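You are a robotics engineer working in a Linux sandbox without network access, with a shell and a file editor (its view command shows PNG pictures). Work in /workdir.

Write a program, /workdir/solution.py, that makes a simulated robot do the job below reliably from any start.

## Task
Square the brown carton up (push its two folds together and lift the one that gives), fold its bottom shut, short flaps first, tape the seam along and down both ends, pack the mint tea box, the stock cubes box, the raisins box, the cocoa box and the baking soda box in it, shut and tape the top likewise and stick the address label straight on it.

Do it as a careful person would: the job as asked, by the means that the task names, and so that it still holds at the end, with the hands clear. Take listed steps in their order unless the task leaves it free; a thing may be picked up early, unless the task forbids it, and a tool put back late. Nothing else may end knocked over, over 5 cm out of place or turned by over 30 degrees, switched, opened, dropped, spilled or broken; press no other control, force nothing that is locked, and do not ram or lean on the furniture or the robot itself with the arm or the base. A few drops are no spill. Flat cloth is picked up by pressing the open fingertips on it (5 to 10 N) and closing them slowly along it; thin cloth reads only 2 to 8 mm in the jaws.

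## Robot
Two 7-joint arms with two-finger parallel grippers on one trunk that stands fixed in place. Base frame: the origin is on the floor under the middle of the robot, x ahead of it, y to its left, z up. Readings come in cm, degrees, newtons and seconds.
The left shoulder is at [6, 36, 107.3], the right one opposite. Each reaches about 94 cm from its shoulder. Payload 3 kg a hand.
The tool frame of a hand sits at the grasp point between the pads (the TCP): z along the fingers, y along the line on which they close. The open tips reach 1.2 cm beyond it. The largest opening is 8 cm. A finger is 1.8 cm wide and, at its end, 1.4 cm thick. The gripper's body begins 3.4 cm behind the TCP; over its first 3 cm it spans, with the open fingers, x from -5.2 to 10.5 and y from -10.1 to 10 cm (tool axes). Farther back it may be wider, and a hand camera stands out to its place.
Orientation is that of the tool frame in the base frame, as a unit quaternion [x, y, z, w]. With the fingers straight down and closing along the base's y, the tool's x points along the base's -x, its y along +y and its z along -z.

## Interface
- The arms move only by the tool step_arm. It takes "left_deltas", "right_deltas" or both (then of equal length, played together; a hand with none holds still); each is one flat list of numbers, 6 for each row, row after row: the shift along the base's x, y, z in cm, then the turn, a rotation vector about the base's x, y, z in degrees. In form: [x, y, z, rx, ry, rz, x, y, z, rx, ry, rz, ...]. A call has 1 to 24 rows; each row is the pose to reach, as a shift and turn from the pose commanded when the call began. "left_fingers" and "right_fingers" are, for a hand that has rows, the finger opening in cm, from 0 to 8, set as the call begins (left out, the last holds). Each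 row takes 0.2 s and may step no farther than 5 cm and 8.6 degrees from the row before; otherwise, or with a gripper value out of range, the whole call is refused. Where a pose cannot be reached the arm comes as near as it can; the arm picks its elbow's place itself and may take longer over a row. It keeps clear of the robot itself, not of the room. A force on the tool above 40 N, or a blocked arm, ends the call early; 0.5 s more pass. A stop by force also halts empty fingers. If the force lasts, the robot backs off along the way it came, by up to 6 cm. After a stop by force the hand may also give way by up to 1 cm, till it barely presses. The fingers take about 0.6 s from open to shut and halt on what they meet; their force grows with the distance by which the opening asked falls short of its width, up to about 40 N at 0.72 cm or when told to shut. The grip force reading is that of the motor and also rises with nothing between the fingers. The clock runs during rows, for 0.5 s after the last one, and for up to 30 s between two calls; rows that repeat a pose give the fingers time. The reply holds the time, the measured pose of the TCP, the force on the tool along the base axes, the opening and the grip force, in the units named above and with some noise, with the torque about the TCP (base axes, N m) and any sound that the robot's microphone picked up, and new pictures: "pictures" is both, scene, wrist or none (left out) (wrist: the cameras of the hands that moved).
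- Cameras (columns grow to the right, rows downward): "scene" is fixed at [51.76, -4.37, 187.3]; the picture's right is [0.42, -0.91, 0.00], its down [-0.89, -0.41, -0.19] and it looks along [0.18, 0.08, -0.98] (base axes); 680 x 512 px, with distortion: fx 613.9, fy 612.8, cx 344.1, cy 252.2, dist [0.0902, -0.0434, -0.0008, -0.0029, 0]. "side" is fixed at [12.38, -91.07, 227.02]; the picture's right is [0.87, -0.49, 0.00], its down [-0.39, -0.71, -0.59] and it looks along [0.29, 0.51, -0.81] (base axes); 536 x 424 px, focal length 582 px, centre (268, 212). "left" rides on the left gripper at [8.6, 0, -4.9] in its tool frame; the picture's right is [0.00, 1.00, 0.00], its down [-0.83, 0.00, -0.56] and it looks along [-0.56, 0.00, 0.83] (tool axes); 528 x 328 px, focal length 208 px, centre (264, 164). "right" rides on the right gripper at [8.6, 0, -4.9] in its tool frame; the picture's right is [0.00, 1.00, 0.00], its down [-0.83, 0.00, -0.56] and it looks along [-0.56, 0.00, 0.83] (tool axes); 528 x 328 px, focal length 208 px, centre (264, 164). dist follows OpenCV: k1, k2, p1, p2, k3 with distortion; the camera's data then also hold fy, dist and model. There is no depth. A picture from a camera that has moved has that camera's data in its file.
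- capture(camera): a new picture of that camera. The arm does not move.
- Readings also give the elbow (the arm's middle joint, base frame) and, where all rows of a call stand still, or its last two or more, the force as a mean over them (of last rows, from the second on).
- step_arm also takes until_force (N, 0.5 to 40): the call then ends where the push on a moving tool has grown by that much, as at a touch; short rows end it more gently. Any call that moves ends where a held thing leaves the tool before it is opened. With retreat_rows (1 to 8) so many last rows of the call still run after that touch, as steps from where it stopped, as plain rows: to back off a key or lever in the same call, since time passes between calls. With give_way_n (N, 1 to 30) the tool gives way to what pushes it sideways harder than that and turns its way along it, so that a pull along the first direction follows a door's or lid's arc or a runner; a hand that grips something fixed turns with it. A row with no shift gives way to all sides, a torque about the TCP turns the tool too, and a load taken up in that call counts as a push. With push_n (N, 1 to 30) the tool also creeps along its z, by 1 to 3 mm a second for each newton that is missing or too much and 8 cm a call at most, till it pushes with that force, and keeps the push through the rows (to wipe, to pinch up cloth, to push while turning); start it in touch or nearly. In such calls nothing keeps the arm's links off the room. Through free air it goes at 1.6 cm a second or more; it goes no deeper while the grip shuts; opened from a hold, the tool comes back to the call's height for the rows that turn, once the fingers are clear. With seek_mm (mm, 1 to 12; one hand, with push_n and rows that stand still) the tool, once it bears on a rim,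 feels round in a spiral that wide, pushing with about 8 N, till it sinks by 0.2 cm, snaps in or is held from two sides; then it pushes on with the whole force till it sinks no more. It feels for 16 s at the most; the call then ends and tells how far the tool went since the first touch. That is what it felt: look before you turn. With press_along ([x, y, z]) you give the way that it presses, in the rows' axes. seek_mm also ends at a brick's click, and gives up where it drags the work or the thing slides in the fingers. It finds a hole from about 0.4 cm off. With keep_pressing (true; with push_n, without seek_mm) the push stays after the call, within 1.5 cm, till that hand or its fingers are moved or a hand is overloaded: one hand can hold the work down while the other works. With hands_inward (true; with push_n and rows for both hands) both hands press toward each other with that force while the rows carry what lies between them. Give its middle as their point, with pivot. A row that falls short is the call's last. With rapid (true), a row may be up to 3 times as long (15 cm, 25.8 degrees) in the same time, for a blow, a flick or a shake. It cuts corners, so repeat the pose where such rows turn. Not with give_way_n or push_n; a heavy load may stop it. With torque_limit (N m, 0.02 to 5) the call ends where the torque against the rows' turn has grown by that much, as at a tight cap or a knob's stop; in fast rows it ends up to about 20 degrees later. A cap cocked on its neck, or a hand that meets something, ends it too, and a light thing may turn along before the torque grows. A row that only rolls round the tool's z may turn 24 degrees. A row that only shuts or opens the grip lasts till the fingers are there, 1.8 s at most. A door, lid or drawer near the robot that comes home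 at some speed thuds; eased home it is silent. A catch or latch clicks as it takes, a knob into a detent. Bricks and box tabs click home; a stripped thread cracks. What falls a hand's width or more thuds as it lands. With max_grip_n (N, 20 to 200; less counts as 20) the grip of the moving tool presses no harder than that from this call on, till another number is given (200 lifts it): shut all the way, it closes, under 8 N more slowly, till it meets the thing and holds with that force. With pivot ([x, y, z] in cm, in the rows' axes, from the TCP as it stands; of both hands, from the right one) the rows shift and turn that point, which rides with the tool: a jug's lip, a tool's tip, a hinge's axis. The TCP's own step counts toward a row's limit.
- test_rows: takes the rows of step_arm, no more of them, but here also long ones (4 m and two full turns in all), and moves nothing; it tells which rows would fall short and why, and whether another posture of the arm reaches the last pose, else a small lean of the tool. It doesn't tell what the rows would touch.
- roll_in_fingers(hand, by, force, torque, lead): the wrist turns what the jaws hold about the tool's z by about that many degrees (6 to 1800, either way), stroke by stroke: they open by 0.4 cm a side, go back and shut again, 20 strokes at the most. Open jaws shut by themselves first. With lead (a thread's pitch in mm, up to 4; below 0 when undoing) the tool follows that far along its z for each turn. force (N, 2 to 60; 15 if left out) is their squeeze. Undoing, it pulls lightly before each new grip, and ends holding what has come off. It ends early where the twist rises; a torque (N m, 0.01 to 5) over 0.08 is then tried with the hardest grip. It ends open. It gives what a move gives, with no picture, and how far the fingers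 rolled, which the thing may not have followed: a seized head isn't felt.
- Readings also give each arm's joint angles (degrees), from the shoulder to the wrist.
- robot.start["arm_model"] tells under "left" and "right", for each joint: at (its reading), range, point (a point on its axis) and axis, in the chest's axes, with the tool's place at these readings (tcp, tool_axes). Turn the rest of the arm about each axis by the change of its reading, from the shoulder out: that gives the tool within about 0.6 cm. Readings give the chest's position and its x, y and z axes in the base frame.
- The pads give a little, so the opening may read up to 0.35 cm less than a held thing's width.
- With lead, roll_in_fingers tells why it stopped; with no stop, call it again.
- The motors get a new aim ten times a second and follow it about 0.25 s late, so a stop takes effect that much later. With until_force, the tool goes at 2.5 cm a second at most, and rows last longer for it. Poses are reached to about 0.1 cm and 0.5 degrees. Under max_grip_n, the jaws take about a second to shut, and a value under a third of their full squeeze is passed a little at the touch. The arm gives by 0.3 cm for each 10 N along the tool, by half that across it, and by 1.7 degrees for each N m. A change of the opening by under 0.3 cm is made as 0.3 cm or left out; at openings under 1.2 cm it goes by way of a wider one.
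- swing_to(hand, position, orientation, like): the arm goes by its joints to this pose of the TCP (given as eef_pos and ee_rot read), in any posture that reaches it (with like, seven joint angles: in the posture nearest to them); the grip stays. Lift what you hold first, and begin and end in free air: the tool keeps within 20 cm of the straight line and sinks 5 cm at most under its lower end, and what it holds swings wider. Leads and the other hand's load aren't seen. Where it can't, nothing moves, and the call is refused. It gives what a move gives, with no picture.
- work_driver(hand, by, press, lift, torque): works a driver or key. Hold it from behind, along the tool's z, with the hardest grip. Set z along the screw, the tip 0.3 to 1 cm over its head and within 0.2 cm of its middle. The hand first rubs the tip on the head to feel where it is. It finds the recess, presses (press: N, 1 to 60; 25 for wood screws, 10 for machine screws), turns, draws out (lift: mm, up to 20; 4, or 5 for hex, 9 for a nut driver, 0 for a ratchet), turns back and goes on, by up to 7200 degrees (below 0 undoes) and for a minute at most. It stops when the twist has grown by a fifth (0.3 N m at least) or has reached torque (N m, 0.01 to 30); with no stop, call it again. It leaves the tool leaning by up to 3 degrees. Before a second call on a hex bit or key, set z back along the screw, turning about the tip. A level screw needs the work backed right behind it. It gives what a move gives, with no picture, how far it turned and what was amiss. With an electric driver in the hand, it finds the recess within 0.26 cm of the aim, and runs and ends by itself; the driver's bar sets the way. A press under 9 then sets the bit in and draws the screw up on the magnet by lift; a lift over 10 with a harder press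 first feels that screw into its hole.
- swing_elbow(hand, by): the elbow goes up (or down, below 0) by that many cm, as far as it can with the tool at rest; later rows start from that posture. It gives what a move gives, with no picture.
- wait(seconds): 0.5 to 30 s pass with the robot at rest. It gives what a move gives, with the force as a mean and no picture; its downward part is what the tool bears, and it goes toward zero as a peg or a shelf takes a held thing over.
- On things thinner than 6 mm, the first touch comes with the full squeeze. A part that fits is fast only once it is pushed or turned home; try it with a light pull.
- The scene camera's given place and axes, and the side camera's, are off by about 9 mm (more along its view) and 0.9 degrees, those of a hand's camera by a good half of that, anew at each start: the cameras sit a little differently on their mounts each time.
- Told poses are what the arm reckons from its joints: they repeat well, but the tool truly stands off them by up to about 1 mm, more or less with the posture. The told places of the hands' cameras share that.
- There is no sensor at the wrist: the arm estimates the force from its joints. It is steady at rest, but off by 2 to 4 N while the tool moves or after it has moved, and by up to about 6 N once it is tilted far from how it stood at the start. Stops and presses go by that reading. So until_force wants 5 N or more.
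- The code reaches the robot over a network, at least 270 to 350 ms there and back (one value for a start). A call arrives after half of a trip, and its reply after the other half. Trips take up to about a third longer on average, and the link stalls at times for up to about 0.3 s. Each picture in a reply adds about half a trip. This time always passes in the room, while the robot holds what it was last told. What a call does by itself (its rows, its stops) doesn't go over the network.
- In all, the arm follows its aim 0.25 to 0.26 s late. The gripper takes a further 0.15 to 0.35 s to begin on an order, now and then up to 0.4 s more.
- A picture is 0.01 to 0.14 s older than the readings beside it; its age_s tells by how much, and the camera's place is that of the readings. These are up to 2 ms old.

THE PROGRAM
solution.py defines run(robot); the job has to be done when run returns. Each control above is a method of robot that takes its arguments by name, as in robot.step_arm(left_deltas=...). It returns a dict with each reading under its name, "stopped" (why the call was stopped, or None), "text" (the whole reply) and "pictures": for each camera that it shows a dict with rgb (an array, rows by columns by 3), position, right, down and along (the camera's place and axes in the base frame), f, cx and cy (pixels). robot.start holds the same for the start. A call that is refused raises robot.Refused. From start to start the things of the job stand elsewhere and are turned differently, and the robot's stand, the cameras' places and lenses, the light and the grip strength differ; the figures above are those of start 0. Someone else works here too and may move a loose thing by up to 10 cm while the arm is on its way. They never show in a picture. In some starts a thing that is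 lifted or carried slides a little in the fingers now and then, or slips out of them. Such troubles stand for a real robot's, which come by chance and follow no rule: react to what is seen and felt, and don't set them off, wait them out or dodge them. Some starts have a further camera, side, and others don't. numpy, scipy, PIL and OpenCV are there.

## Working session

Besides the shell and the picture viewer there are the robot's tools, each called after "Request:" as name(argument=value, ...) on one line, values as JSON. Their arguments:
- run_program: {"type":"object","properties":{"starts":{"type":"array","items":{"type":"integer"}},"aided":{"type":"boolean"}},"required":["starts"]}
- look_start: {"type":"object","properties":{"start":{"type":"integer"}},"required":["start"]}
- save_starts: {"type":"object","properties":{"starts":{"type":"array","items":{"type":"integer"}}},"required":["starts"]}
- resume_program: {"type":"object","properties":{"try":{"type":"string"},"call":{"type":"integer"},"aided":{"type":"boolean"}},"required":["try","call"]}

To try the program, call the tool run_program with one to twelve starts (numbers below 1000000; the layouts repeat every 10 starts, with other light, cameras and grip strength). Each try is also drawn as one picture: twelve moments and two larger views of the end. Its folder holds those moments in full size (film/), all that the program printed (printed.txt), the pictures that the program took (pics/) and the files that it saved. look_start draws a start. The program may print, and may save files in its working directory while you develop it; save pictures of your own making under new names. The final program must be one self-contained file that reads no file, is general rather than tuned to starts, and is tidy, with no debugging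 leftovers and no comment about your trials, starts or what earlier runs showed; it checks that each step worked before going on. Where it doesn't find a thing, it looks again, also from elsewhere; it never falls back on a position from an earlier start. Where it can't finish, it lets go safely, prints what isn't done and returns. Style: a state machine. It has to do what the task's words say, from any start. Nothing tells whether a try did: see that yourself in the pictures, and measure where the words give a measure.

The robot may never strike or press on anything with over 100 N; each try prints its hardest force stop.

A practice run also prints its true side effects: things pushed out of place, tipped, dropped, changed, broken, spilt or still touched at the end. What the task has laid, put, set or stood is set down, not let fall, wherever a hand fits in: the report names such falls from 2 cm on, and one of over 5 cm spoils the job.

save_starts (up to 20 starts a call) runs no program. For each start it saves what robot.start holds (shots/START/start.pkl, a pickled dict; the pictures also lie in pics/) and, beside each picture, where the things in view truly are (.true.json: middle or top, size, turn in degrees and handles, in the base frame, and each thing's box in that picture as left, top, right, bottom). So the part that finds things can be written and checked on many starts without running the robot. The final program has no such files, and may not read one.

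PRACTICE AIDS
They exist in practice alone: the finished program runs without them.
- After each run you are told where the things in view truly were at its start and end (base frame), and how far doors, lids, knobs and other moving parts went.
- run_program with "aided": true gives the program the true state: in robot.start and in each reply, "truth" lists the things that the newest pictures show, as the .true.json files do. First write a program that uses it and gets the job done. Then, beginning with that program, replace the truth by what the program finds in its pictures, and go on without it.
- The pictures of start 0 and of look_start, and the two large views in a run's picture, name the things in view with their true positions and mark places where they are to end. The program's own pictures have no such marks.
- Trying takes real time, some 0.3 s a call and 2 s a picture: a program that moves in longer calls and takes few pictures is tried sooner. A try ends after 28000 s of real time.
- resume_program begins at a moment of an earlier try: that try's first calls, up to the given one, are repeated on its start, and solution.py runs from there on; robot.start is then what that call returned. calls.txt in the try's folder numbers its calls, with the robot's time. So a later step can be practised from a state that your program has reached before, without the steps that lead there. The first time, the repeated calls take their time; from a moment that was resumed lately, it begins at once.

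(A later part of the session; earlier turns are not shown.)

Request:
run_program(starts=[60,61,62,63,64,65,66,67,68,69], aided=true)

```text
start 60: the program ran to its end; ended at 982 s after 433 calls; force stops 0; side effects: none; picture: runs/102_start60/film.png
truly, at the start (base frame, cm): mint tea box middle [76.3, 29.6, 76.0], turned 160.0 degrees; brown carton inside top [68.2, 10.3, 81.8], turned -103.0 degrees; stock cubes box middle [65.1, 37.7, 75.3], turned 131.0 degrees; raisins box middle [93.8, 38.0, 75.6], turned -46.0 degrees; cocoa box middle [76.9, 38.8, 76.0], turned 24.0 degrees; baking soda box middle [88.9, 29.0, 75.5], turned 17.0 degrees; address label middle [62.3, -39.7, 81.5], turned -101.0 degrees; brown carton back bottom flap middle [60.5, -3.4, 75.1], turned to 0.0 degrees (shut 90.0, open 0.0); brown carton right bottom flap middle [60.1, -6.9, 74.4], turned to -0.0 degrees (shut 90.0, open 0.0); brown carton left bottom flap middle [65.0, 14.6, 74.8], turned to 0.0 degrees (shut 90.0, open 0.0); brown carton front bottom flap middle [63.8, 11.2, 74.2], turned to 0.0 degrees (shut 90.0, open 0.0); brown carton back wall middle [69.1, -5.4, 75.1], turned to 178.0 degrees (shut 90.0, open 0.0); brown carton right wall middle [68.4, -8.8, 74.4], turned to 2.0 degrees (shut 90.0, open 0.0)
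truly, at the end (base frame, cm): brown carton middle [69.2, 5.1, 79.2], turned -8.0 degrees; mint tea box middle [69.2, 1.2, 76.3], turned -97.0 degrees; brown carton inside top [68.2, -2.5, 74.8], turned -8.0 degrees; stock cubes box middle [68.2, -6.4, 75.6], turned -97.0 degrees; raisins box middle [68.2, -6.6, 78.5], turned -97.0 degrees; cocoa box middle [69.2, 1.3, 80.3], turned 83.0 degrees; baking soda box middle [68.1, -6.7, 81.6], turned -97.0 degrees; address label middle [68.8, 0.9, 84.5], turned -98.0 degrees; label feeder middle [64.9, -40.1, 77.7], turned -101.0 degrees
truly, parts that move: brown carton back bottom flap turns from 90 (shut) to 0 (open) degrees: 0 at the start, -2.4 to 90.4 on the way, 90 at the end; brown carton right bottom flap turns from 90 (shut) to 0 (open) degrees: -0 at the start, -0 to 153.4 on the way, 89.7 at the end; brown carton left bottom flap turns from 90 (shut) to 0 (open) degrees: 0 at the start, 0 to 156 on the way, 91.3 at the end; brown carton front bottom flap turns from 90 (shut) to 0 (open) degrees: 0 at the start, -1.4 to 90.3 on the way, 90 at the end; brown carton back wall turns from 90 (shut) to 0 (open) degrees: 178 at the start, 45 to 178 on the way, 92.6 at the end; brown carton right wall turns from 90 (shut) to 0 (open) degrees: 2 at the start, 2 to 135 on the way, 87.4 at the end; brown carton right top flap turns from 90 (shut) to 0 (open) degrees: -0 at the start, -40.8 to 150.9 on the way, 91.2 at the end; brown carton left wall turns from 90 (shut) to 0 (open) degrees: 2 at the start, 2 to 135 on the way, 87.4 at the end
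pack: a move ended early: stopped in row 3 (left hand): the held thing left the tool; the commanded pose is now the measured one
recover: the mint tea has left the fingers
The carton is packed, taped and labelled.

start 61: the program ran to its end; ended at 957 s after 413 calls; force stops 0; side effects: none; picture: runs/102_start61/film.png
truly, at the start (base frame, cm): brown carton middle [71.0, 15.5, 74.2], turned -90.0 degrees; mint tea box middle [83.2, 30.3, 76.0], turned 168.0 degrees; brown carton inside top [66.5, 15.5, 81.8], turned -90.0 degrees; stock cubes box middle [59.7, 45.1, 75.3], turned 111.0 degrees; raisins box middle [69.4, 36.4, 75.6], turned 167.0 degrees; cocoa box middle [82.6, 39.1, 76.0], turned 175.0 degrees; baking soda box middle [89.3, 21.3, 75.5], turned -49.0 degrees; address label middle [74.1, -33.5, 81.5], turned -95.0 degrees; brown carton back bottom flap middle [62.1, 0.5, 75.1], turned to 0.0 degrees (shut 90.0, open 0.0); brown carton back wall middle [71.0, 0.5, 75.1], turned to 178.0 degrees (shut 90.0, open 0.0); green tape gun middle [70.5, -17.2, 76.9], turned -7.0 degrees; brown carton back top flap middle [79.9, 0.5, 75.1], turned to 0.0 degrees (shut 90.0, open 0.0); brown carton front bottom flap middle [62.1, 15.5, 74.2], turned to 0.0 degrees (shut 90.0, open 0.0); brown carton left bottom flap middle [62.5, 19.0, 74.8], turned to 0.0 degrees (shut 90.0, open 0.0); brown carton left wall middle [71.0, 19.0, 74.8], turned to 2.0 degrees (shut 90.0, open 0.0); brown carton front top flap middle [79.9, 15.5, 74.2], turned to 0.0 degrees (shut 90.0, open 0.0)
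truly, at the end (base frame, cm): brown carton middle [62.7, 12.0, 79.2], turned -9.0 degrees; mint tea box middle [62.5, 8.3, 76.3], turned -99.0 degrees; stock cubes box middle [61.3, 0.7, 75.6], turned -99.0 degrees; raisins box middle [61.2, 0.4, 78.5], turned -99.0 degrees; cocoa box middle [62.5, 8.2, 80.3], turned -99.0 degrees; baking soda box middle [61.2, 0.3, 81.6], turned -99.0 degrees; address label middle [62.3, 7.8, 84.5], turned -100.0 degrees; brown carton left top flap middle [54.6, 5.6, 83.6], turned to 94.4 degrees (shut 90.0, open 0.0); brown carton left wall middle [50.8, 6.1, 79.2], turned to 87.5 degrees (shut 90.0, open 0.0); yellow ramekin middle [61.0, -48.0, 75.6], turned -90.0 degrees; brown carton front top flap middle [62.1, 8.2, 84.3], turned to 90.4 degrees (shut 90.0, open 0.0); drawer peg middle [59.0, -61.9, 78.9], turned -90.0 degrees
truly, parts that move: brown carton back bottom flap turns from 90 (shut) to 0 (open) degrees: 0 at the start, -2.6 to 90.4 on the way, 90 at the end; brown carton back wall turns from 90 (shut) to 0 (open) degrees: 178 at the start, 45 to 178 on the way, 92.5 at the end; brown carton back top flap turns from 90 (shut) to 0 (open) degrees: 0 at the start, -85.1 to 90.4 on the way, 90.2 at the end; brown carton front bottom flap turns from 90 (shut) to 0 (open) degrees: 0 at the start, -1.4 to 90.3 on the way, 90 at the end; brown carton left bottom flap turns from 90 (shut) to 0 (open) degrees: 0 at the start, 0 to 150.7 on the way, 89.7 at the end; brown carton left wall turns from 90 (shut) to 0 (open) degrees: 2 at the start, 2 to 135 on the way, 87.5 at the end; brown carton front top flap turns from 90 (shut) to 0 (open) degrees: 0 at the start, -84.6 to 90.4 on the way, 90.4 at the end; brown carton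 right bottom flap turns from 90 (shut) to 0 (open) degrees: -0 at the start, -0 to 156.6 on the way, 91.3 at the end
make_room: the mint tea is not in the fingers
The carton is packed, taped and labelled.

start 62: the program ran to its end; ended at 1061 s after 468 calls; force stops 0; side effects: none; picture: runs/102_start62/film.png
truly, at the start (base frame, cm): brown carton middle [67.9, -2.0, 74.2], turned -70.0 degrees; mint tea box middle [75.6, 26.7, 76.0], turned -86.0 degrees; brown carton inside top [63.7, -3.5, 81.8], turned -70.0 degrees; stock cubes box middle [63.5, 16.4, 75.3], turned -5.0 degrees; raisins box middle [65.0, 30.9, 75.6], turned 44.0 degrees; cocoa box middle [92.5, 30.8, 76.0], turned 11.0 degrees; baking soda box middle [88.5, 19.9, 75.5], turned 106.0 degrees; address label middle [65.4, -49.0, 81.5], turned -90.0 degrees; brown carton back bottom flap middle [64.6, -19.1, 75.1], turned to 0.0 degrees (shut 90.0, open 0.0); brown carton right bottom flap middle [66.2, -22.3, 74.4], turned to -0.0 degrees (shut 90.0, open 0.0); brown carton back wall middle [73.0, -16.1, 75.1], turned to 178.0 degrees (shut 90.0, open 0.0); brown carton right wall middle [74.2, -19.4, 74.4], turned to 2.0 degrees (shut 90.0, open 0.0); green tape gun middle [78.1, -33.3, 76.9], turned -2.0 degrees; label feeder middle [68.0, -49.0, 77.7], turned -90.0 degrees; brown carton front bottom flap middle [59.5, -5.0, 74.2], turned to 0.0 degrees (shut 90.0, open 0.0); brown carton back top flap middle [81.3, -13.0, 75.1], turned to 0.0 degrees (shut 90.0, open 0.0)
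truly, at the end (base frame, cm): brown carton middle [67.8, 6.5, 79.2], turned -14.0 degrees; mint tea box middle [67.3, 2.8, 76.3], turned -103.0 degrees; brown carton inside top [66.0, -0.9, 74.8], turned -14.0 degrees; stock cubes box middle [65.4, -4.8, 75.6], turned 76.0 degrees; raisins box middle [65.3, -4.9, 78.5], turned 76.0 degrees; baking soda box middle [65.2, -5.0, 81.6], turned -104.0 degrees; address label middle [67.0, 2.3, 84.5], turned -104.0 degrees
truly, parts that move: brown carton back bottom flap turns from 90 (shut) to 0 (open) degrees: 0 at the start, -2.3 to 90.4 on the way, 90 at the end; brown carton right bottom flap turns from 90 (shut) to 0 (open) degrees: -0 at the start, -0 to 156.3 on the way, 91.1 at the end; brown carton back wall turns from 90 (shut) to 0 (open) degrees: 178 at the start, 45 to 178 on the way, 92.5 at the end; brown carton right wall turns from 90 (shut) to 0 (open) degrees: 2 at the start, 2 to 135 on the way, 87.5 at the end; brown carton front bottom flap turns from 90 (shut) to 0 (open) degrees: 0 at the start, -1.4 to 90.4 on the way, 90 at the end; brown carton back top flap turns from 90 (shut) to 0 (open) degrees: 0 at the start, -84.1 to 90.4 on the way, 90.2 at the end; brown carton left bottom flap turns from 90 (shut) to 0 (open) degrees: 0 at the start, 0 to 152.6 on the way, 89.7 at the end; brown carton left wall turns from 90 (shut) to 0 (open) degrees: 2 at the start, 2 to 135 on the way, 87.5 at the end
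The carton is packed, taped and labelled.

start 63: the program ran to its end; ended at 1054 s after 460 calls; force stops 0; side effects: none; picture: runs/102_start63/film.png
truly, at the start (base frame, cm): brown carton middle [71.0, 20.5, 74.2], turned -90.0 degrees; mint tea box middle [57.7, 35.3, 76.0], turned -165.0 degrees; brown carton inside top [66.5, 20.5, 81.8], turned -90.0 degrees; stock cubes box middle [62.7, 50.3, 75.3], turned -129.0 degrees; raisins box middle [88.7, 26.0, 75.6], turned -89.0 degrees; cocoa box middle [69.6, 39.8, 76.0], turned -124.0 degrees; baking soda box middle [84.0, 48.5, 75.5], turned -159.0 degrees; address label middle [61.5, -28.0, 81.5], turned -90.0 degrees; brown carton back bottom flap middle [62.1, 5.5, 75.1], turned to 0.0 degrees (shut 90.0, open 0.0); brown carton back wall middle [71.0, 5.5, 75.1], turned to 178.0 degrees (shut 90.0, open 0.0); green tape gun middle [72.9, -14.5, 76.9], turned 0.0 degrees; brown carton back top flap middle [79.9, 5.5, 75.1], turned to 0.0 degrees (shut 90.0, open 0.0); brown carton front bottom flap middle [62.1, 20.5, 74.2], turned to 0.0 degrees (shut 90.0, open 0.0); label feeder middle [64.1, -28.0, 77.7], turned -90.0 degrees; brown carton left bottom flap middle [62.5, 24.0, 74.8], turned to 0.0 degrees (shut 90.0, open 0.0); brown carton left wall middle [71.0, 24.0, 74.8], turned to 2.0 degrees (shut 90.0, open 0.0)
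truly, at the end (base frame, cm): brown carton middle [62.3, 13.2, 79.2], turned -6.0 degrees; mint tea box middle [62.4, 9.4, 76.3], turned -96.0 degrees; brown carton inside top [61.5, 5.5, 74.8], turned -6.0 degrees; stock cubes box middle [61.6, 1.7, 75.6], turned -96.0 degrees; raisins box middle [61.6, 1.4, 78.5], turned 84.0 degrees; cocoa box middle [62.4, 9.4, 80.3], turned -96.0 degrees; baking soda box middle [61.6, 1.3, 81.6], turned 84.0 degrees; address label middle [61.4, 9.1, 84.5], turned -96.0 degrees; brown carton left top flap middle [54.5, 6.4, 83.5], turned to 95.6 degrees (shut 90.0, open 0.0); label feeder middle [63.9, -28.0, 77.7], turned -90.0 degrees; yellow ramekin middle [61.0, -43.0, 75.6], turned -90.0 degrees; brown carton left wall middle [50.7, 6.7, 79.2], turned to 87.5 degrees (shut 90.0, open 0.0); brown carton front top flap middle [61.9, 9.4, 84.3], turned to 90.4 degrees (shut 90.0, open 0.0); drawer peg middle [59.0, -56.9, 78.9], turned -90.0 degrees; drawer peg middle [59.0, -61.1, 78.9], turned -90.0 degrees
truly, parts that move: brown carton back bottom flap turns from 90 (shut) to 0 (open) degrees: 0 at the start, -2.6 to 90.4 on the way, 90 at the end; brown carton back wall turns from 90 (shut) to 0 (open) degrees: 178 at the start, 45 to 178 on the way, 92.5 at the end; brown carton back top flap turns from 90 (shut) to 0 (open) degrees: 0 at the start, -84.5 to 90.4 on the way, 90.2 at the end; brown carton front bottom flap turns from 90 (shut) to 0 (open) degrees: 0 at the start, -1.4 to 90.4 on the way, 90 at the end; brown carton left bottom flap turns from 90 (shut) to 0 (open) degrees: 0 at the start, 0 to 155.8 on the way, 91 at the end; brown carton left wall turns from 90 (shut) to 0 (open) degrees: 2 at the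 start, 2 to 135 on the way, 87.5 at the end; brown carton right wall turns from 90 (shut) to 0 (open) degrees: 2 at the start, 2 to 135 on the way, 87.5 at the end; brown carton right bottom flap turns from 90 (shut) to 0 (open) degrees: -0 at the start, -0 to 153.9 on the way, 89.9 at the end
pack: the fingers do not get round the mint tea box
The carton is packed, taped and labelled.

start 64: the program ran to its end; ended at 585 s after 276 calls; force stops 8, the hardest at 45 N; side effects: none; picture: runs/102_start64/film.png
truly, at the start (base frame, cm): brown carton middle [65.6, 15.8, 74.2], turned -94.0 degrees; mint tea box middle [86.2, 22.9, 76.0], turned 31.0 degrees; brown carton inside top [61.2, 16.1, 81.8], turned -94.0 degrees; stock cubes box middle [67.4, 44.1, 75.3], turned -78.0 degrees; raisins box middle [84.2, 9.3, 75.6], turned 16.0 degrees; cocoa box middle [78.7, 45.8, 76.0], turned -113.0 degrees; baking soda box middle [91.5, 34.9, 75.5], turned -95.0 degrees; address label middle [61.5, -33.0, 81.5], turned -90.0 degrees; brown carton back bottom flap middle [55.6, 1.5, 75.1], turned to 0.0 degrees (shut 90.0, open 0.0); brown carton back wall middle [64.5, 0.8, 75.1], turned to 178.0 degrees (shut 90.0, open 0.0); brown carton left bottom flap middle [57.4, 19.9, 74.8], turned to 0.0 degrees (shut 90.0, open 0.0); brown carton front bottom flap middle [56.8, 16.5, 74.2], turned to 0.0 degrees (shut 90.0, open 0.0); brown carton back top flap middle [73.4, 0.2, 75.1], turned to 0.0 degrees (shut 90.0, open 0.0); brown carton left wall middle [65.9, 19.3, 74.8], turned to 2.0 degrees (shut 90.0, open 0.0); green tape gun middle [72.9, -19.5, 76.9], turned 0.0 degrees; label feeder middle [64.1, -33.0, 77.7], turned -90.0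 degrees
truly, at the end (base frame, cm): brown carton middle [65.6, 8.1, 86.6], turned 172.0 degrees; mint tea box middle [86.2, 22.9, 76.0], turned 31.0 degrees; brown carton inside top [64.6, 0.5, 91.1], turned 172.0 degrees; stock cubes box middle [67.4, 44.1, 75.3], turned -78.0 degrees; raisins box middle [83.1, 33.5, 75.6], turned 90.0 degrees; cocoa box middle [78.7, 45.8, 76.0], turned -113.0 degrees; baking soda box middle [91.5, 34.9, 75.5], turned -95.0 degrees; address label middle [61.5, -33.0, 81.5], turned -90.0 degrees; label feeder middle [64.1, -33.0, 77.7], turned -90.0 degrees; brown carton right wall middle [53.2, 2.0, 86.6], turned to 87.5 degrees (shut 90.0, open 0.0); brown carton right bottom flap middle [57.0, 1.4, 91.3], turned to 90.8 degrees (shut 90.0, open 0.0); yellow ramekin middle [61.0, -48.0, 75.6], turned -90.0 degrees; brown carton back wall middle [62.9, -7.0, 86.6], turned to 92.5 degrees (shut 90.0, open 0.0); brown carton back bottom flap middle [63.4, -3.3, 91.7], turned to 90.2 degrees (shut 90.0, open 0.0); brown carton front bottom flap middle [65.1, 4.3, 91.7], turned to 90.2 degrees (shut 90.0, open 0.0); drawer peg middle [59.0, -61.9, 78.9], turned -90.0 degrees
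truly, parts that move: brown carton back bottom flap turns from 90 (shut) to 0 (open) degrees: 0 at the start, -2.5 to 90.4 on the way, 90.2 at the end; brown carton back wall turns from 90 (shut) to 0 (open) degrees: 178 at the start, 45 to 178 on the way, 92.5 at the end; brown carton left bottom flap turns from 90 (shut) to 0 (open) degrees: 0 at the start, 0 to 150.7 on the way, 89.9 at the end; brown carton front bottom flap turns from 90 (shut) to 0 (open) degrees: 0 at the start, -1.4 to 90.3 on the way, 90.2 at the end; brown carton back top flap turns from 90 (shut) to 0 (open) degrees: 0 at the start, -0.4 to 1.8 on the way, -0.4 at the end; brown carton left wall turns from 90 (shut) to 0 (open) degrees: 2 at the start, 2 to 135 on the way, 87.5 at the end; brown carton right bottom flap turns from 90 (shut) to 0 (open) degrees: -0 at the start, -0 to 155.9 on the way, 90.8 at the end; brown carton right wall turns from 90 (shut) to 0 (open) degrees: 2 at the start, 2 to 135 on the way, 87.5 at the end
turn_over: a move ended early: stopped in row 24 (left hand): the force on the tool passed its limit at 40 N (the readings are from after the stop); the commanded pose is now the measured one
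spread_flaps: a move ended early: stopped in row 3 (left hand): the force on the tool passed its limit at 43 N (the readings are from after the stop); the commanded pose is now the measured one
spread_flaps: a move ended early: stopped in row 3 (right hand): the force on the tool passed its limit at 40 N (the readings are from after the stop); the commanded pose is now the measured one
spread_flaps: a move ended early: stopped in row 3 (left hand): the force on the tool passed its limit at 40 N (the readings are from after the stop); the commanded pose is now the measured one
spread_flaps: a move ended early: stopped in row 3 (left hand): the force on the tool passed its limit at 45 N (the readings are from after the stop); the commanded pose is now the measured one
spread_flaps: a move ended early: stopped in row 3 (right hand): the force on the tool passed its limit at 40 N (the readings are from after the stop); the commanded pose is now the measured one
spread_flaps: a move ended early: stopped in row 3 (right hand): the force on the tool passed its limit at 40 N (the readings are from after the stop); the commanded pose is now the measured one
spread_flaps: a move ended early: stopped in row 3 (left hand): the force on the tool passed its limit at 40 N (the readings are from after the stop); the commanded pose is now the measured one
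Not done: pack the boxes; fold its top shut; tape its top; stick the label on

start 65: the program ran to its end; ended at 556 s after 257 calls; force stops 8, the hardest at 45 N; side effects: none; picture: runs/102_start65/film.png
truly, at the start (base frame, cm): brown carton middle [71.0, 10.5, 74.2], turned -90.0 degrees; mint tea box middle [62.8, 29.2, 76.0], turned 9.0 degrees; brown carton inside top [66.5, 10.5, 81.8], turned -90.0 degrees; stock cubes box middle [54.2, 34.7, 75.3], turned 86.0 degrees; raisins box middle [75.8, 28.9, 75.6], turned 68.0 degrees; cocoa box middle [81.0, 42.4, 76.0], turned 73.0 degrees; baking soda box middle [87.4, 31.5, 75.5], turned -64.0 degrees; address label middle [61.5, -38.0, 81.5], turned -90.0 degrees; brown carton right bottom flap middle [62.5, -8.0, 74.4], turned to -0.0 degrees (shut 90.0, open 0.0); brown carton back bottom flap middle [62.1, -4.5, 75.1], turned to 0.0 degrees (shut 90.0, open 0.0); brown carton back wall middle [71.0, -4.5, 75.1], turned to 178.0 degrees (shut 90.0, open 0.0); green tape gun middle [72.9, -24.5, 76.9], turned 0.0 degrees; brown carton back top flap middle [79.9, -4.5, 75.1], turned to 0.0 degrees (shut 90.0, open 0.0); label feeder middle [64.1, -38.0, 77.7], turned -90.0 degrees; brown carton front bottom flap middle [62.1, 10.5, 74.2], turned to 0.0 degrees (shut 90.0, open 0.0); brown carton left bottom flap middle [62.5, 14.0, 74.8], turned to 0.0 degrees (shut 90.0, open 0.0)
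truly, at the end (base frame, cm): brown carton middle [68.1, 5.8, 86.6], turned 171.0 degrees; mint tea box middle [69.2, 40.0, 76.0], turned -45.0 degrees; brown carton inside top [66.9, -1.8, 91.1], turned 171.0 degrees; stock cubes box middle [54.2, 34.7, 75.3], turned 86.0 degrees; raisins box middle [75.8, 28.9, 75.6], turned 68.0 degrees; cocoa box middle [81.0, 42.4, 76.0], turned 73.0 degrees; baking soda box middle [87.4, 31.5, 75.5], turned -64.0 degrees; address label middle [61.5, -38.0, 81.5], turned -90.0 degrees; label feeder middle [64.1, -38.0, 77.7], turned -90.0 degrees; brown carton back wall middle [65.0, -9.2, 86.6], turned to 92.6 degrees (shut 90.0, open 0.0); brown carton right bottom flap middle [59.2, -0.7, 91.2], turned to 91.4 degrees (shut 90.0, open 0.0); brown carton back bottom flap middle [65.6, -5.5, 91.7], turned to 90.1 degrees (shut 90.0, open 0.0); brown carton right wall middle [55.5, 0.0, 86.6], turned to 87.4 degrees (shut 90.0, open 0.0); yellow ramekin middle [61.0, -53.0, 75.6], turned -90.0 degrees
truly, parts that move: brown carton right bottom flap turns from 90 (shut) to 0 (open) degrees: -0 at the start, -0 to 157.3 on the way, 91.4 at the end; brown carton back bottom flap turns from 90 (shut) to 0 (open) degrees: 0 at the start, -2.3 to 90.4 on the way, 90.1 at the end; brown carton back wall turns from 90 (shut) to 0 (open) degrees: 178 at the start, 46.1 to 178 on the way, 92.6 at the end; brown carton back top flap turns from 90 (shut) to 0 (open) degrees: 0 at the start, -0.1 to 2.2 on the way, -0 at the end; brown carton front bottom flap turns from 90 (shut) to 0 (open) degrees: 0 at the start, -1.4 to 90.4 on the way, 90.3 at the end; brown carton left bottom flap turns from 90 (shut) to 0 (open) degrees: 0 at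 the start, 0 to 151.6 on the way, 90 at the end; brown carton left wall turns from 90 (shut) to 0 (open) degrees: 2 at the start, 2 to 133.9 on the way, 87.4 at the end; brown carton right wall turns from 90 (shut) to 0 (open) degrees: 2 at the start, 2 to 133.9 on the way, 87.4 at the end
turn_over: a move ended early: stopped in row 24 (right hand): the force on the tool passed its limit at 40 N (the readings are from after the stop); the commanded pose is now the measured one
spread_flaps: a move ended early: stopped in row 3 (right hand): the force on the tool passed its limit at 40 N (the readings are from after the stop); the commanded pose is now the measured one
spread_flaps: a move ended early: stopped in row 3 (right hand): the force on the tool passed its limit at 40 N (the readings are from after the stop); the commanded pose is now the measured one
spread_flaps: a move ended early: stopped in row 3 (left hand): the force on the tool passed its limit at 45 N (the readings are from after the stop); the commanded pose is now the measured one
spread_flaps: a move ended early: stopped in row 3 (right hand): the force on the tool passed its limit at 44 N (the readings are from after the stop); the commanded pose is now the measured one
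spread_flaps: a move ended early: stopped in row 3 (right hand): the force on the tool passed its limit at 45 N (the readings are from after the stop); the commanded pose is now the measured one
spread_flaps: a move ended early: stopped in row 3 (left hand): the force on the tool passed its limit at 40 N (the readings are from after the stop); the commanded pose is now the measured one
spread_flaps: a move ended early: stopped in row 3 (left hand): the force on the tool passed its limit at 40 N (the readings are from after the stop); the commanded pose is now the measured one
Not done: pack the boxes; fold its top shut; tape its top; stick the label on

start 66: the program ran to its end; ended at 995 s after 438 calls; force stops 0; side effects: none; picture: runs/102_start66/film.png
truly, at the start (base frame, cm): brown carton middle [64.7, 11.6, 74.2], turned -82.0 degrees; mint tea box middle [60.7, 31.1, 76.0], turned 122.0 degrees; brown carton inside top [60.3, 11.0, 81.8], turned -82.0 degrees; stock cubes box middle [58.1, 41.6, 75.3], turned -165.0 degrees; raisins box middle [73.4, 32.3, 75.6], turned 95.0 degrees; cocoa box middle [70.2, 41.3, 76.0], turned -153.0 degrees; baking soda box middle [86.9, 29.4, 75.5], turned 37.0 degrees; address label middle [63.2, -39.3, 81.5], turned -84.0 degrees; brown carton back bottom flap middle [58.1, -4.5, 75.1], turned to 0.0 degrees (shut 90.0, open 0.0); brown carton back wall middle [66.9, -3.2, 75.1], turned to 178.0 degrees (shut 90.0, open 0.0); green tape gun middle [69.1, -23.8, 76.9], turned -1.0 degrees; brown carton back top flap middle [75.6, -1.9, 75.1], turned to 0.0 degrees (shut 90.0, open 0.0); brown carton front bottom flap middle [55.9, 10.4, 74.2], turned to 0.0 degrees (shut 90.0, open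 0.0); label feeder middle [65.8, -39.1, 77.7], turned -84.0 degrees; brown carton left bottom flap middle [55.8, 13.9, 74.8], turned to 0.0 degrees (shut 90.0, open 0.0); brown carton left wall middle [64.2, 15.1, 74.8], turned to 2.0 degrees (shut 90.0, open 0.0)
truly, at the end (base frame, cm): brown carton middle [64.8, 7.1, 79.2], turned -6.0 degrees; mint tea box middle [64.5, 3.4, 76.3], turned 84.0 degrees; brown carton inside top [64.0, -0.5, 74.8], turned -6.0 degrees; stock cubes box middle [63.8, -4.4, 75.6], turned 83.0 degrees; raisins box middle [63.7, -4.6, 78.5], turned -97.0 degrees; cocoa box middle [64.7, 3.4, 80.3], turned 84.0 degrees; baking soda box middle [63.7, -4.7, 81.6], turned -97.0 degrees; address label middle [65.6, 2.8, 84.5], turned -96.0 degrees; label feeder middle [65.8, -39.1, 77.7], turned -84.0 degrees; yellow ramekin middle [61.0, -53.0, 75.6], turned -90.0 degrees
truly, parts that move: brown carton back bottom flap turns from 90 (shut) to 0 (open) degrees: 0 at the start, -2.3 to 90.4 on the way, 90 at the end; brown carton back wall turns from 90 (shut) to 0 (open) degrees: 178 at the start, 45 to 178 on the way, 92.5 at the end; brown carton back top flap turns from 90 (shut) to 0 (open) degrees: 0 at the start, -84.1 to 90.3 on the way, 90.2 at the end; brown carton front bottom flap turns from 90 (shut) to 0 (open) degrees: 0 at the start, -1.4 to 90.4 on the way, 90 at the end; brown carton left bottom flap turns from 90 (shut) to 0 (open) degrees: 0 at the start, 0 to 152.6 on the way, 89.7 at the end; brown carton left wall turns from 90 (shut) to 0 (open) degrees: 2 at the start, 2 to 135 on the way, 87.5 at the end; brown carton right bottom flap turns from 90 (shut) to 0 (open) degrees: -0 at the start, -0 to 153.9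 on the way, 89.9 at the end; brown carton right wall turns from 90 (shut) to 0 (open) degrees: 2 at the start, 2 to 135 on the way, 87.5 at the end
The carton is packed, taped and labelled.

start 67: the program ran to its end; ended at 987 s after 449 calls; force stops 0; side effects: none; picture: runs/102_start67/film.png
truly, at the start (base frame, cm): brown carton middle [68.4, 10.9, 74.2], turned -78.0 degrees; mint tea box middle [63.6, 31.1, 76.0], turned 95.0 degrees; brown carton inside top [64.0, 10.0, 81.8], turned -78.0 degrees; stock cubes box middle [92.8, 29.0, 75.3], turned 89.0 degrees; raisins box middle [77.1, 30.0, 75.6], turned 73.0 degrees; cocoa box middle [74.3, 39.8, 76.0], turned -95.0 degrees; baking soda box middle [92.9, 38.8, 75.5], turned -155.0 degrees; address label middle [66.5, -39.2, 81.5], turned -99.0 degrees; brown carton back bottom flap middle [62.7, -5.6, 75.1], turned to 0.0 degrees (shut 90.0, open 0.0); brown carton back wall middle [71.4, -3.8, 75.1], turned to 178.0 degrees (shut 90.0, open 0.0); brown carton front bottom flap middle [59.7, 9.1, 74.2], turned to 0.0 degrees (shut 90.0, open 0.0); green tape gun middle [78.5, -23.2, 76.9], turned -3.0 degrees; brown carton left bottom flap middle [59.3, 12.6, 74.8], turned to 0.0 degrees (shut 90.0, open 0.0); brown carton back top flap middle [80.1, -2.0, 75.1], turned to 0.0 degrees (shut 90.0, open 0.0); label feeder middle [69.1, -39.6, 77.7], turned -99.0 degrees; brown carton left wall middle [67.7, 14.3, 74.8], turned to 2.0 degrees (shut 90.0, open 0.0)
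truly, at the end (base frame, cm): brown carton middle [68.4, 6.2, 79.2], turned -8.0 degrees; mint tea box middle [68.1, 2.5, 76.3], turned 82.0 degrees; brown carton inside top [67.4, -1.4, 74.8], turned -8.0 degrees; stock cubes box middle [67.3, -5.2, 75.6], turned -97.0 degrees; raisins box middle [67.2, -5.5, 78.5], turned 83.0 degrees; cocoa box middle [68.2, 2.4, 80.3], turned -97.0 degrees; baking soda box middle [67.2, -5.6, 81.6], turned 82.0 degrees; address label middle [68.8, 1.9, 84.5], turned -98.0 degrees; label feeder middle [69.1, -39.6, 77.7], turned -99.0 degrees
truly, parts that move: brown carton back bottom flap turns from 90 (shut) to 0 (open) degrees: 0 at the start, -2.4 to 90.4 on the way, 90 at the end; brown carton back wall turns from 90 (shut) to 0 (open) degrees: 178 at the start, 45 to 178 on the way, 92.5 at the end; brown carton front bottom flap turns from 90 (shut) to 0 (open) degrees: 0 at the start, -1.4 to 90.4 on the way, 90 at the end; brown carton left bottom flap turns from 90 (shut) to 0 (open) degrees: 0 at the start, 0 to 153.4 on the way, 89.7 at the end; brown carton back top flap turns from 90 (shut) to 0 (open) degrees: 0 at the start, -84.5 to 90.3 on the way, 90.2 at the end; brown carton left wall turns from 90 (shut) to 0 (open) degrees: 2 at the start, 2 to 135 on the way, 87.5 at the end; brown carton right bottom flap turns from 90 (shut) to 0 (open) degrees: -0 at the start, -0 to 154.5 on the way, 90.4 at the end; brown carton right wall turns from 90 (shut) to 0 (open) degrees: 2 at the start, 2 to 135 on the way, 87.4 at the end
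pack: a move ended early: stopped in row 6 (left hand): the held thing left the tool; the commanded pose is now the measured one
The carton is packed, taped and labelled.

start 68: the program ran to its end; ended at 1126 s after 492 calls; force stops 0; side effects: none; picture: runs/102_start68/film.png
truly, at the start (base frame, cm): brown carton middle [71.0, 10.5, 74.2], turned -90.0 degrees; mint tea box middle [67.2, 27.9, 76.0], turned 135.0 degrees; brown carton inside top [66.6, 10.5, 81.8], turned -90.0 degrees; stock cubes box middle [90.6, 25.7, 75.3], turned 81.0 degrees; raisins box middle [58.2, 30.1, 75.6], turned -82.0 degrees; cocoa box middle [71.9, 39.6, 76.0], turned -143.0 degrees; baking soda box middle [55.1, 16.6, 75.5], turned 72.0 degrees; address label middle [66.9, -38.9, 81.5], turned -106.0 degrees; brown carton back bottom flap middle [62.1, -4.5, 75.1], turned to 0.0 degrees (shut 90.0, open 0.0); brown carton back wall middle [71.0, -4.5, 75.1], turned to 178.0 degrees (shut 90.0, open 0.0); green tape gun middle [77.3, -21.5, 76.9], turned -2.0 degrees; brown carton back top flap middle [79.9, -4.5, 75.1], turned to 0.0 degrees (shut 90.0, open 0.0); brown carton front bottom flap middle [62.1, 10.5, 74.2], turned to 0.0 degrees (shut 90.0, open 0.0); label feeder middle [69.4, -39.7, 77.7], turned -106.0 degrees; brown carton left bottom flap middle [62.5, 14.0, 74.8], turned to 0.0 degrees (shut 90.0, open 0.0); brown carton left wall middle [71.0, 14.0, 74.8], turned to 2.0 degrees (shut 90.0, open 0.0)
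truly, at the end (base frame, cm): brown carton middle [65.5, 6.5, 79.2], turned -11.0 degrees; mint tea box middle [64.9, 2.6, 76.4], turned 79.0 degrees; brown carton inside top [64.0, -1.1, 74.8], turned -11.0 degrees; stock cubes box middle [63.4, -4.9, 75.6], turned 79.0 degrees; raisins box middle [63.3, -5.1, 78.5], turned 78.0 degrees; cocoa box middle [64.9, 2.6, 80.4], turned 79.0 degrees; baking soda box middle [63.4, -5.2, 81.6], turned 79.0 degrees; address label middle [64.4, 2.6, 84.5], turned -102.0 degrees; yellow ramekin middle [61.0, -53.0, 75.6], turned -90.0 degrees; label feeder middle [69.4, -39.7, 77.7], turned -106.0 degrees
truly, parts that move: brown carton back bottom flap turns from 90 (shut) to 0 (open) degrees: 0 at the start, -2.4 to 90.4 on the way, 90 at the end; brown carton back wall turns from 90 (shut) to 0 (open) degrees: 178 at the start, 45 to 178 on the way, 92.5 at the end; brown carton back top flap turns from 90 (shut) to 0 (open) degrees: 0 at the start, -84 to 90.4 on the way, 90.2 at the end; brown carton front bottom flap turns from 90 (shut) to 0 (open) degrees: 0 at the start, -1.4 to 90.4 on the way, 90 at the end; brown carton left bottom flap turns from 90 (shut) to 0 (open) degrees: 0 at the start, 0 to 153.3 on the way, 89.7 at the end; brown carton left wall turns from 90 (shut) to 0 (open) degrees: 2 at the start, 2 to 135 on the way, 87.5 at the end; brown carton left top flap turns from 90 (shut) to 0 (open) degrees: 0 at the start, -39.1 to 158.5 on the way, 95.8 at the end; brown carton right wall turns from 90 (shut) to 0 (open) degrees: 2 at the start, 2 to 135 on the way, 87.5 at the end
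pack: the fingers do not get round the mint tea box
The carton is packed, taped and labelled.

start 69: the program ran to its end; ended at 1042 s after 475 calls; force stops 0; side effects: none; picture: runs/102_start69/film.png
truly, at the start (base frame, cm): brown carton middle [71.0, 5.5, 74.2], turned -90.0 degrees; mint tea box middle [88.3, 26.6, 76.0], turned 0.0 degrees; brown carton inside top [66.5, 5.5, 81.8], turned -90.0 degrees; stock cubes box middle [63.3, 37.8, 75.3], turned -98.0 degrees; raisins box middle [73.5, 26.0, 75.6], turned -38.0 degrees; cocoa box middle [83.9, 36.7, 76.0], turned -64.0 degrees; baking soda box middle [89.7, 19.0, 75.5], turned -88.0 degrees; address label middle [61.5, -43.0, 81.5], turned -90.0 degrees; brown carton back bottom flap middle [62.1, -9.5, 75.1], turned to 0.0 degrees (shut 90.0, open 0.0); brown carton back wall middle [71.0, -9.5, 75.1], turned to 178.0 degrees (shut 90.0, open 0.0); brown carton front bottom flap middle [62.1, 5.5, 74.2], turned to 0.0 degrees (shut 90.0, open 0.0); green tape gun middle [72.9, -29.5, 76.9], turned 0.0 degrees; label feeder middle [64.1, -43.0, 77.7], turned -90.0 degrees; brown carton left bottom flap middle [62.5, 9.0, 74.8], turned to 0.0 degrees (shut 90.0, open 0.0); brown carton back top flap middle [79.9, -9.5, 75.1], turned to 0.0 degrees (shut 90.0, open 0.0); brown carton left wall middle [71.0, 9.0, 74.8], turned to 2.0 degrees (shut 90.0, open 0.0)
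truly, at the end (base frame, cm): brown carton middle [66.2, 5.5, 79.2], turned -7.0 degrees; mint tea box middle [66.2, 1.7, 76.3], turned 83.0 degrees; brown carton inside top [65.2, -2.1, 74.8], turned -7.0 degrees; stock cubes box middle [65.0, -6.0, 75.6], turned 83.0 degrees; raisins box middle [64.9, -6.2, 78.5], turned 83.0 degrees; cocoa box middle [66.1, 1.7, 80.3], turned 83.0 degrees; baking soda box middle [64.9, -6.3, 81.6], turned -97.0 degrees; address label middle [66.2, 1.2, 84.5], turned -97.0 degrees; label feeder middle [64.1, -43.0, 77.7], turned -90.0 degrees
truly, parts that move: brown carton back bottom flap turns from 90 (shut) to 0 (open) degrees: 0 at the start, -2.4 to 90.4 on the way, 90 at the end; brown carton back wall turns from 90 (shut) to 0 (open) degrees: 178 at the start, 45 to 178 on the way, 92.5 at the end; brown carton front bottom flap turns from 90 (shut) to 0 (open) degrees: 0 at the start, -1.4 to 90.4 on the way, 90 at the end; brown carton left bottom flap turns from 90 (shut) to 0 (open) degrees: 0 at the start, 0 to 152.9 on the way, 89.7 at the end; brown carton back top flap turns from 90 (shut) to 0 (open) degrees: 0 at the start, -84.3 to 90.4 on the way, 90.2 at the end; brown carton left wall turns from 90 (shut) to 0 (open) degrees: 2 at the start, 2 to 135 on the way, 87.5 at the end; brown carton right wall turns from 90 (shut) to 0 (open) degrees: 2 at the start, 2 to 135 on the way, 87.5 at the end; brown carton right bottom flap turns from 90 (shut) to 0 (open) degrees: -0 at the start, -0 to 155.1 on the way, 90.7 at the end
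The carton is packed, taped and labelled.
```

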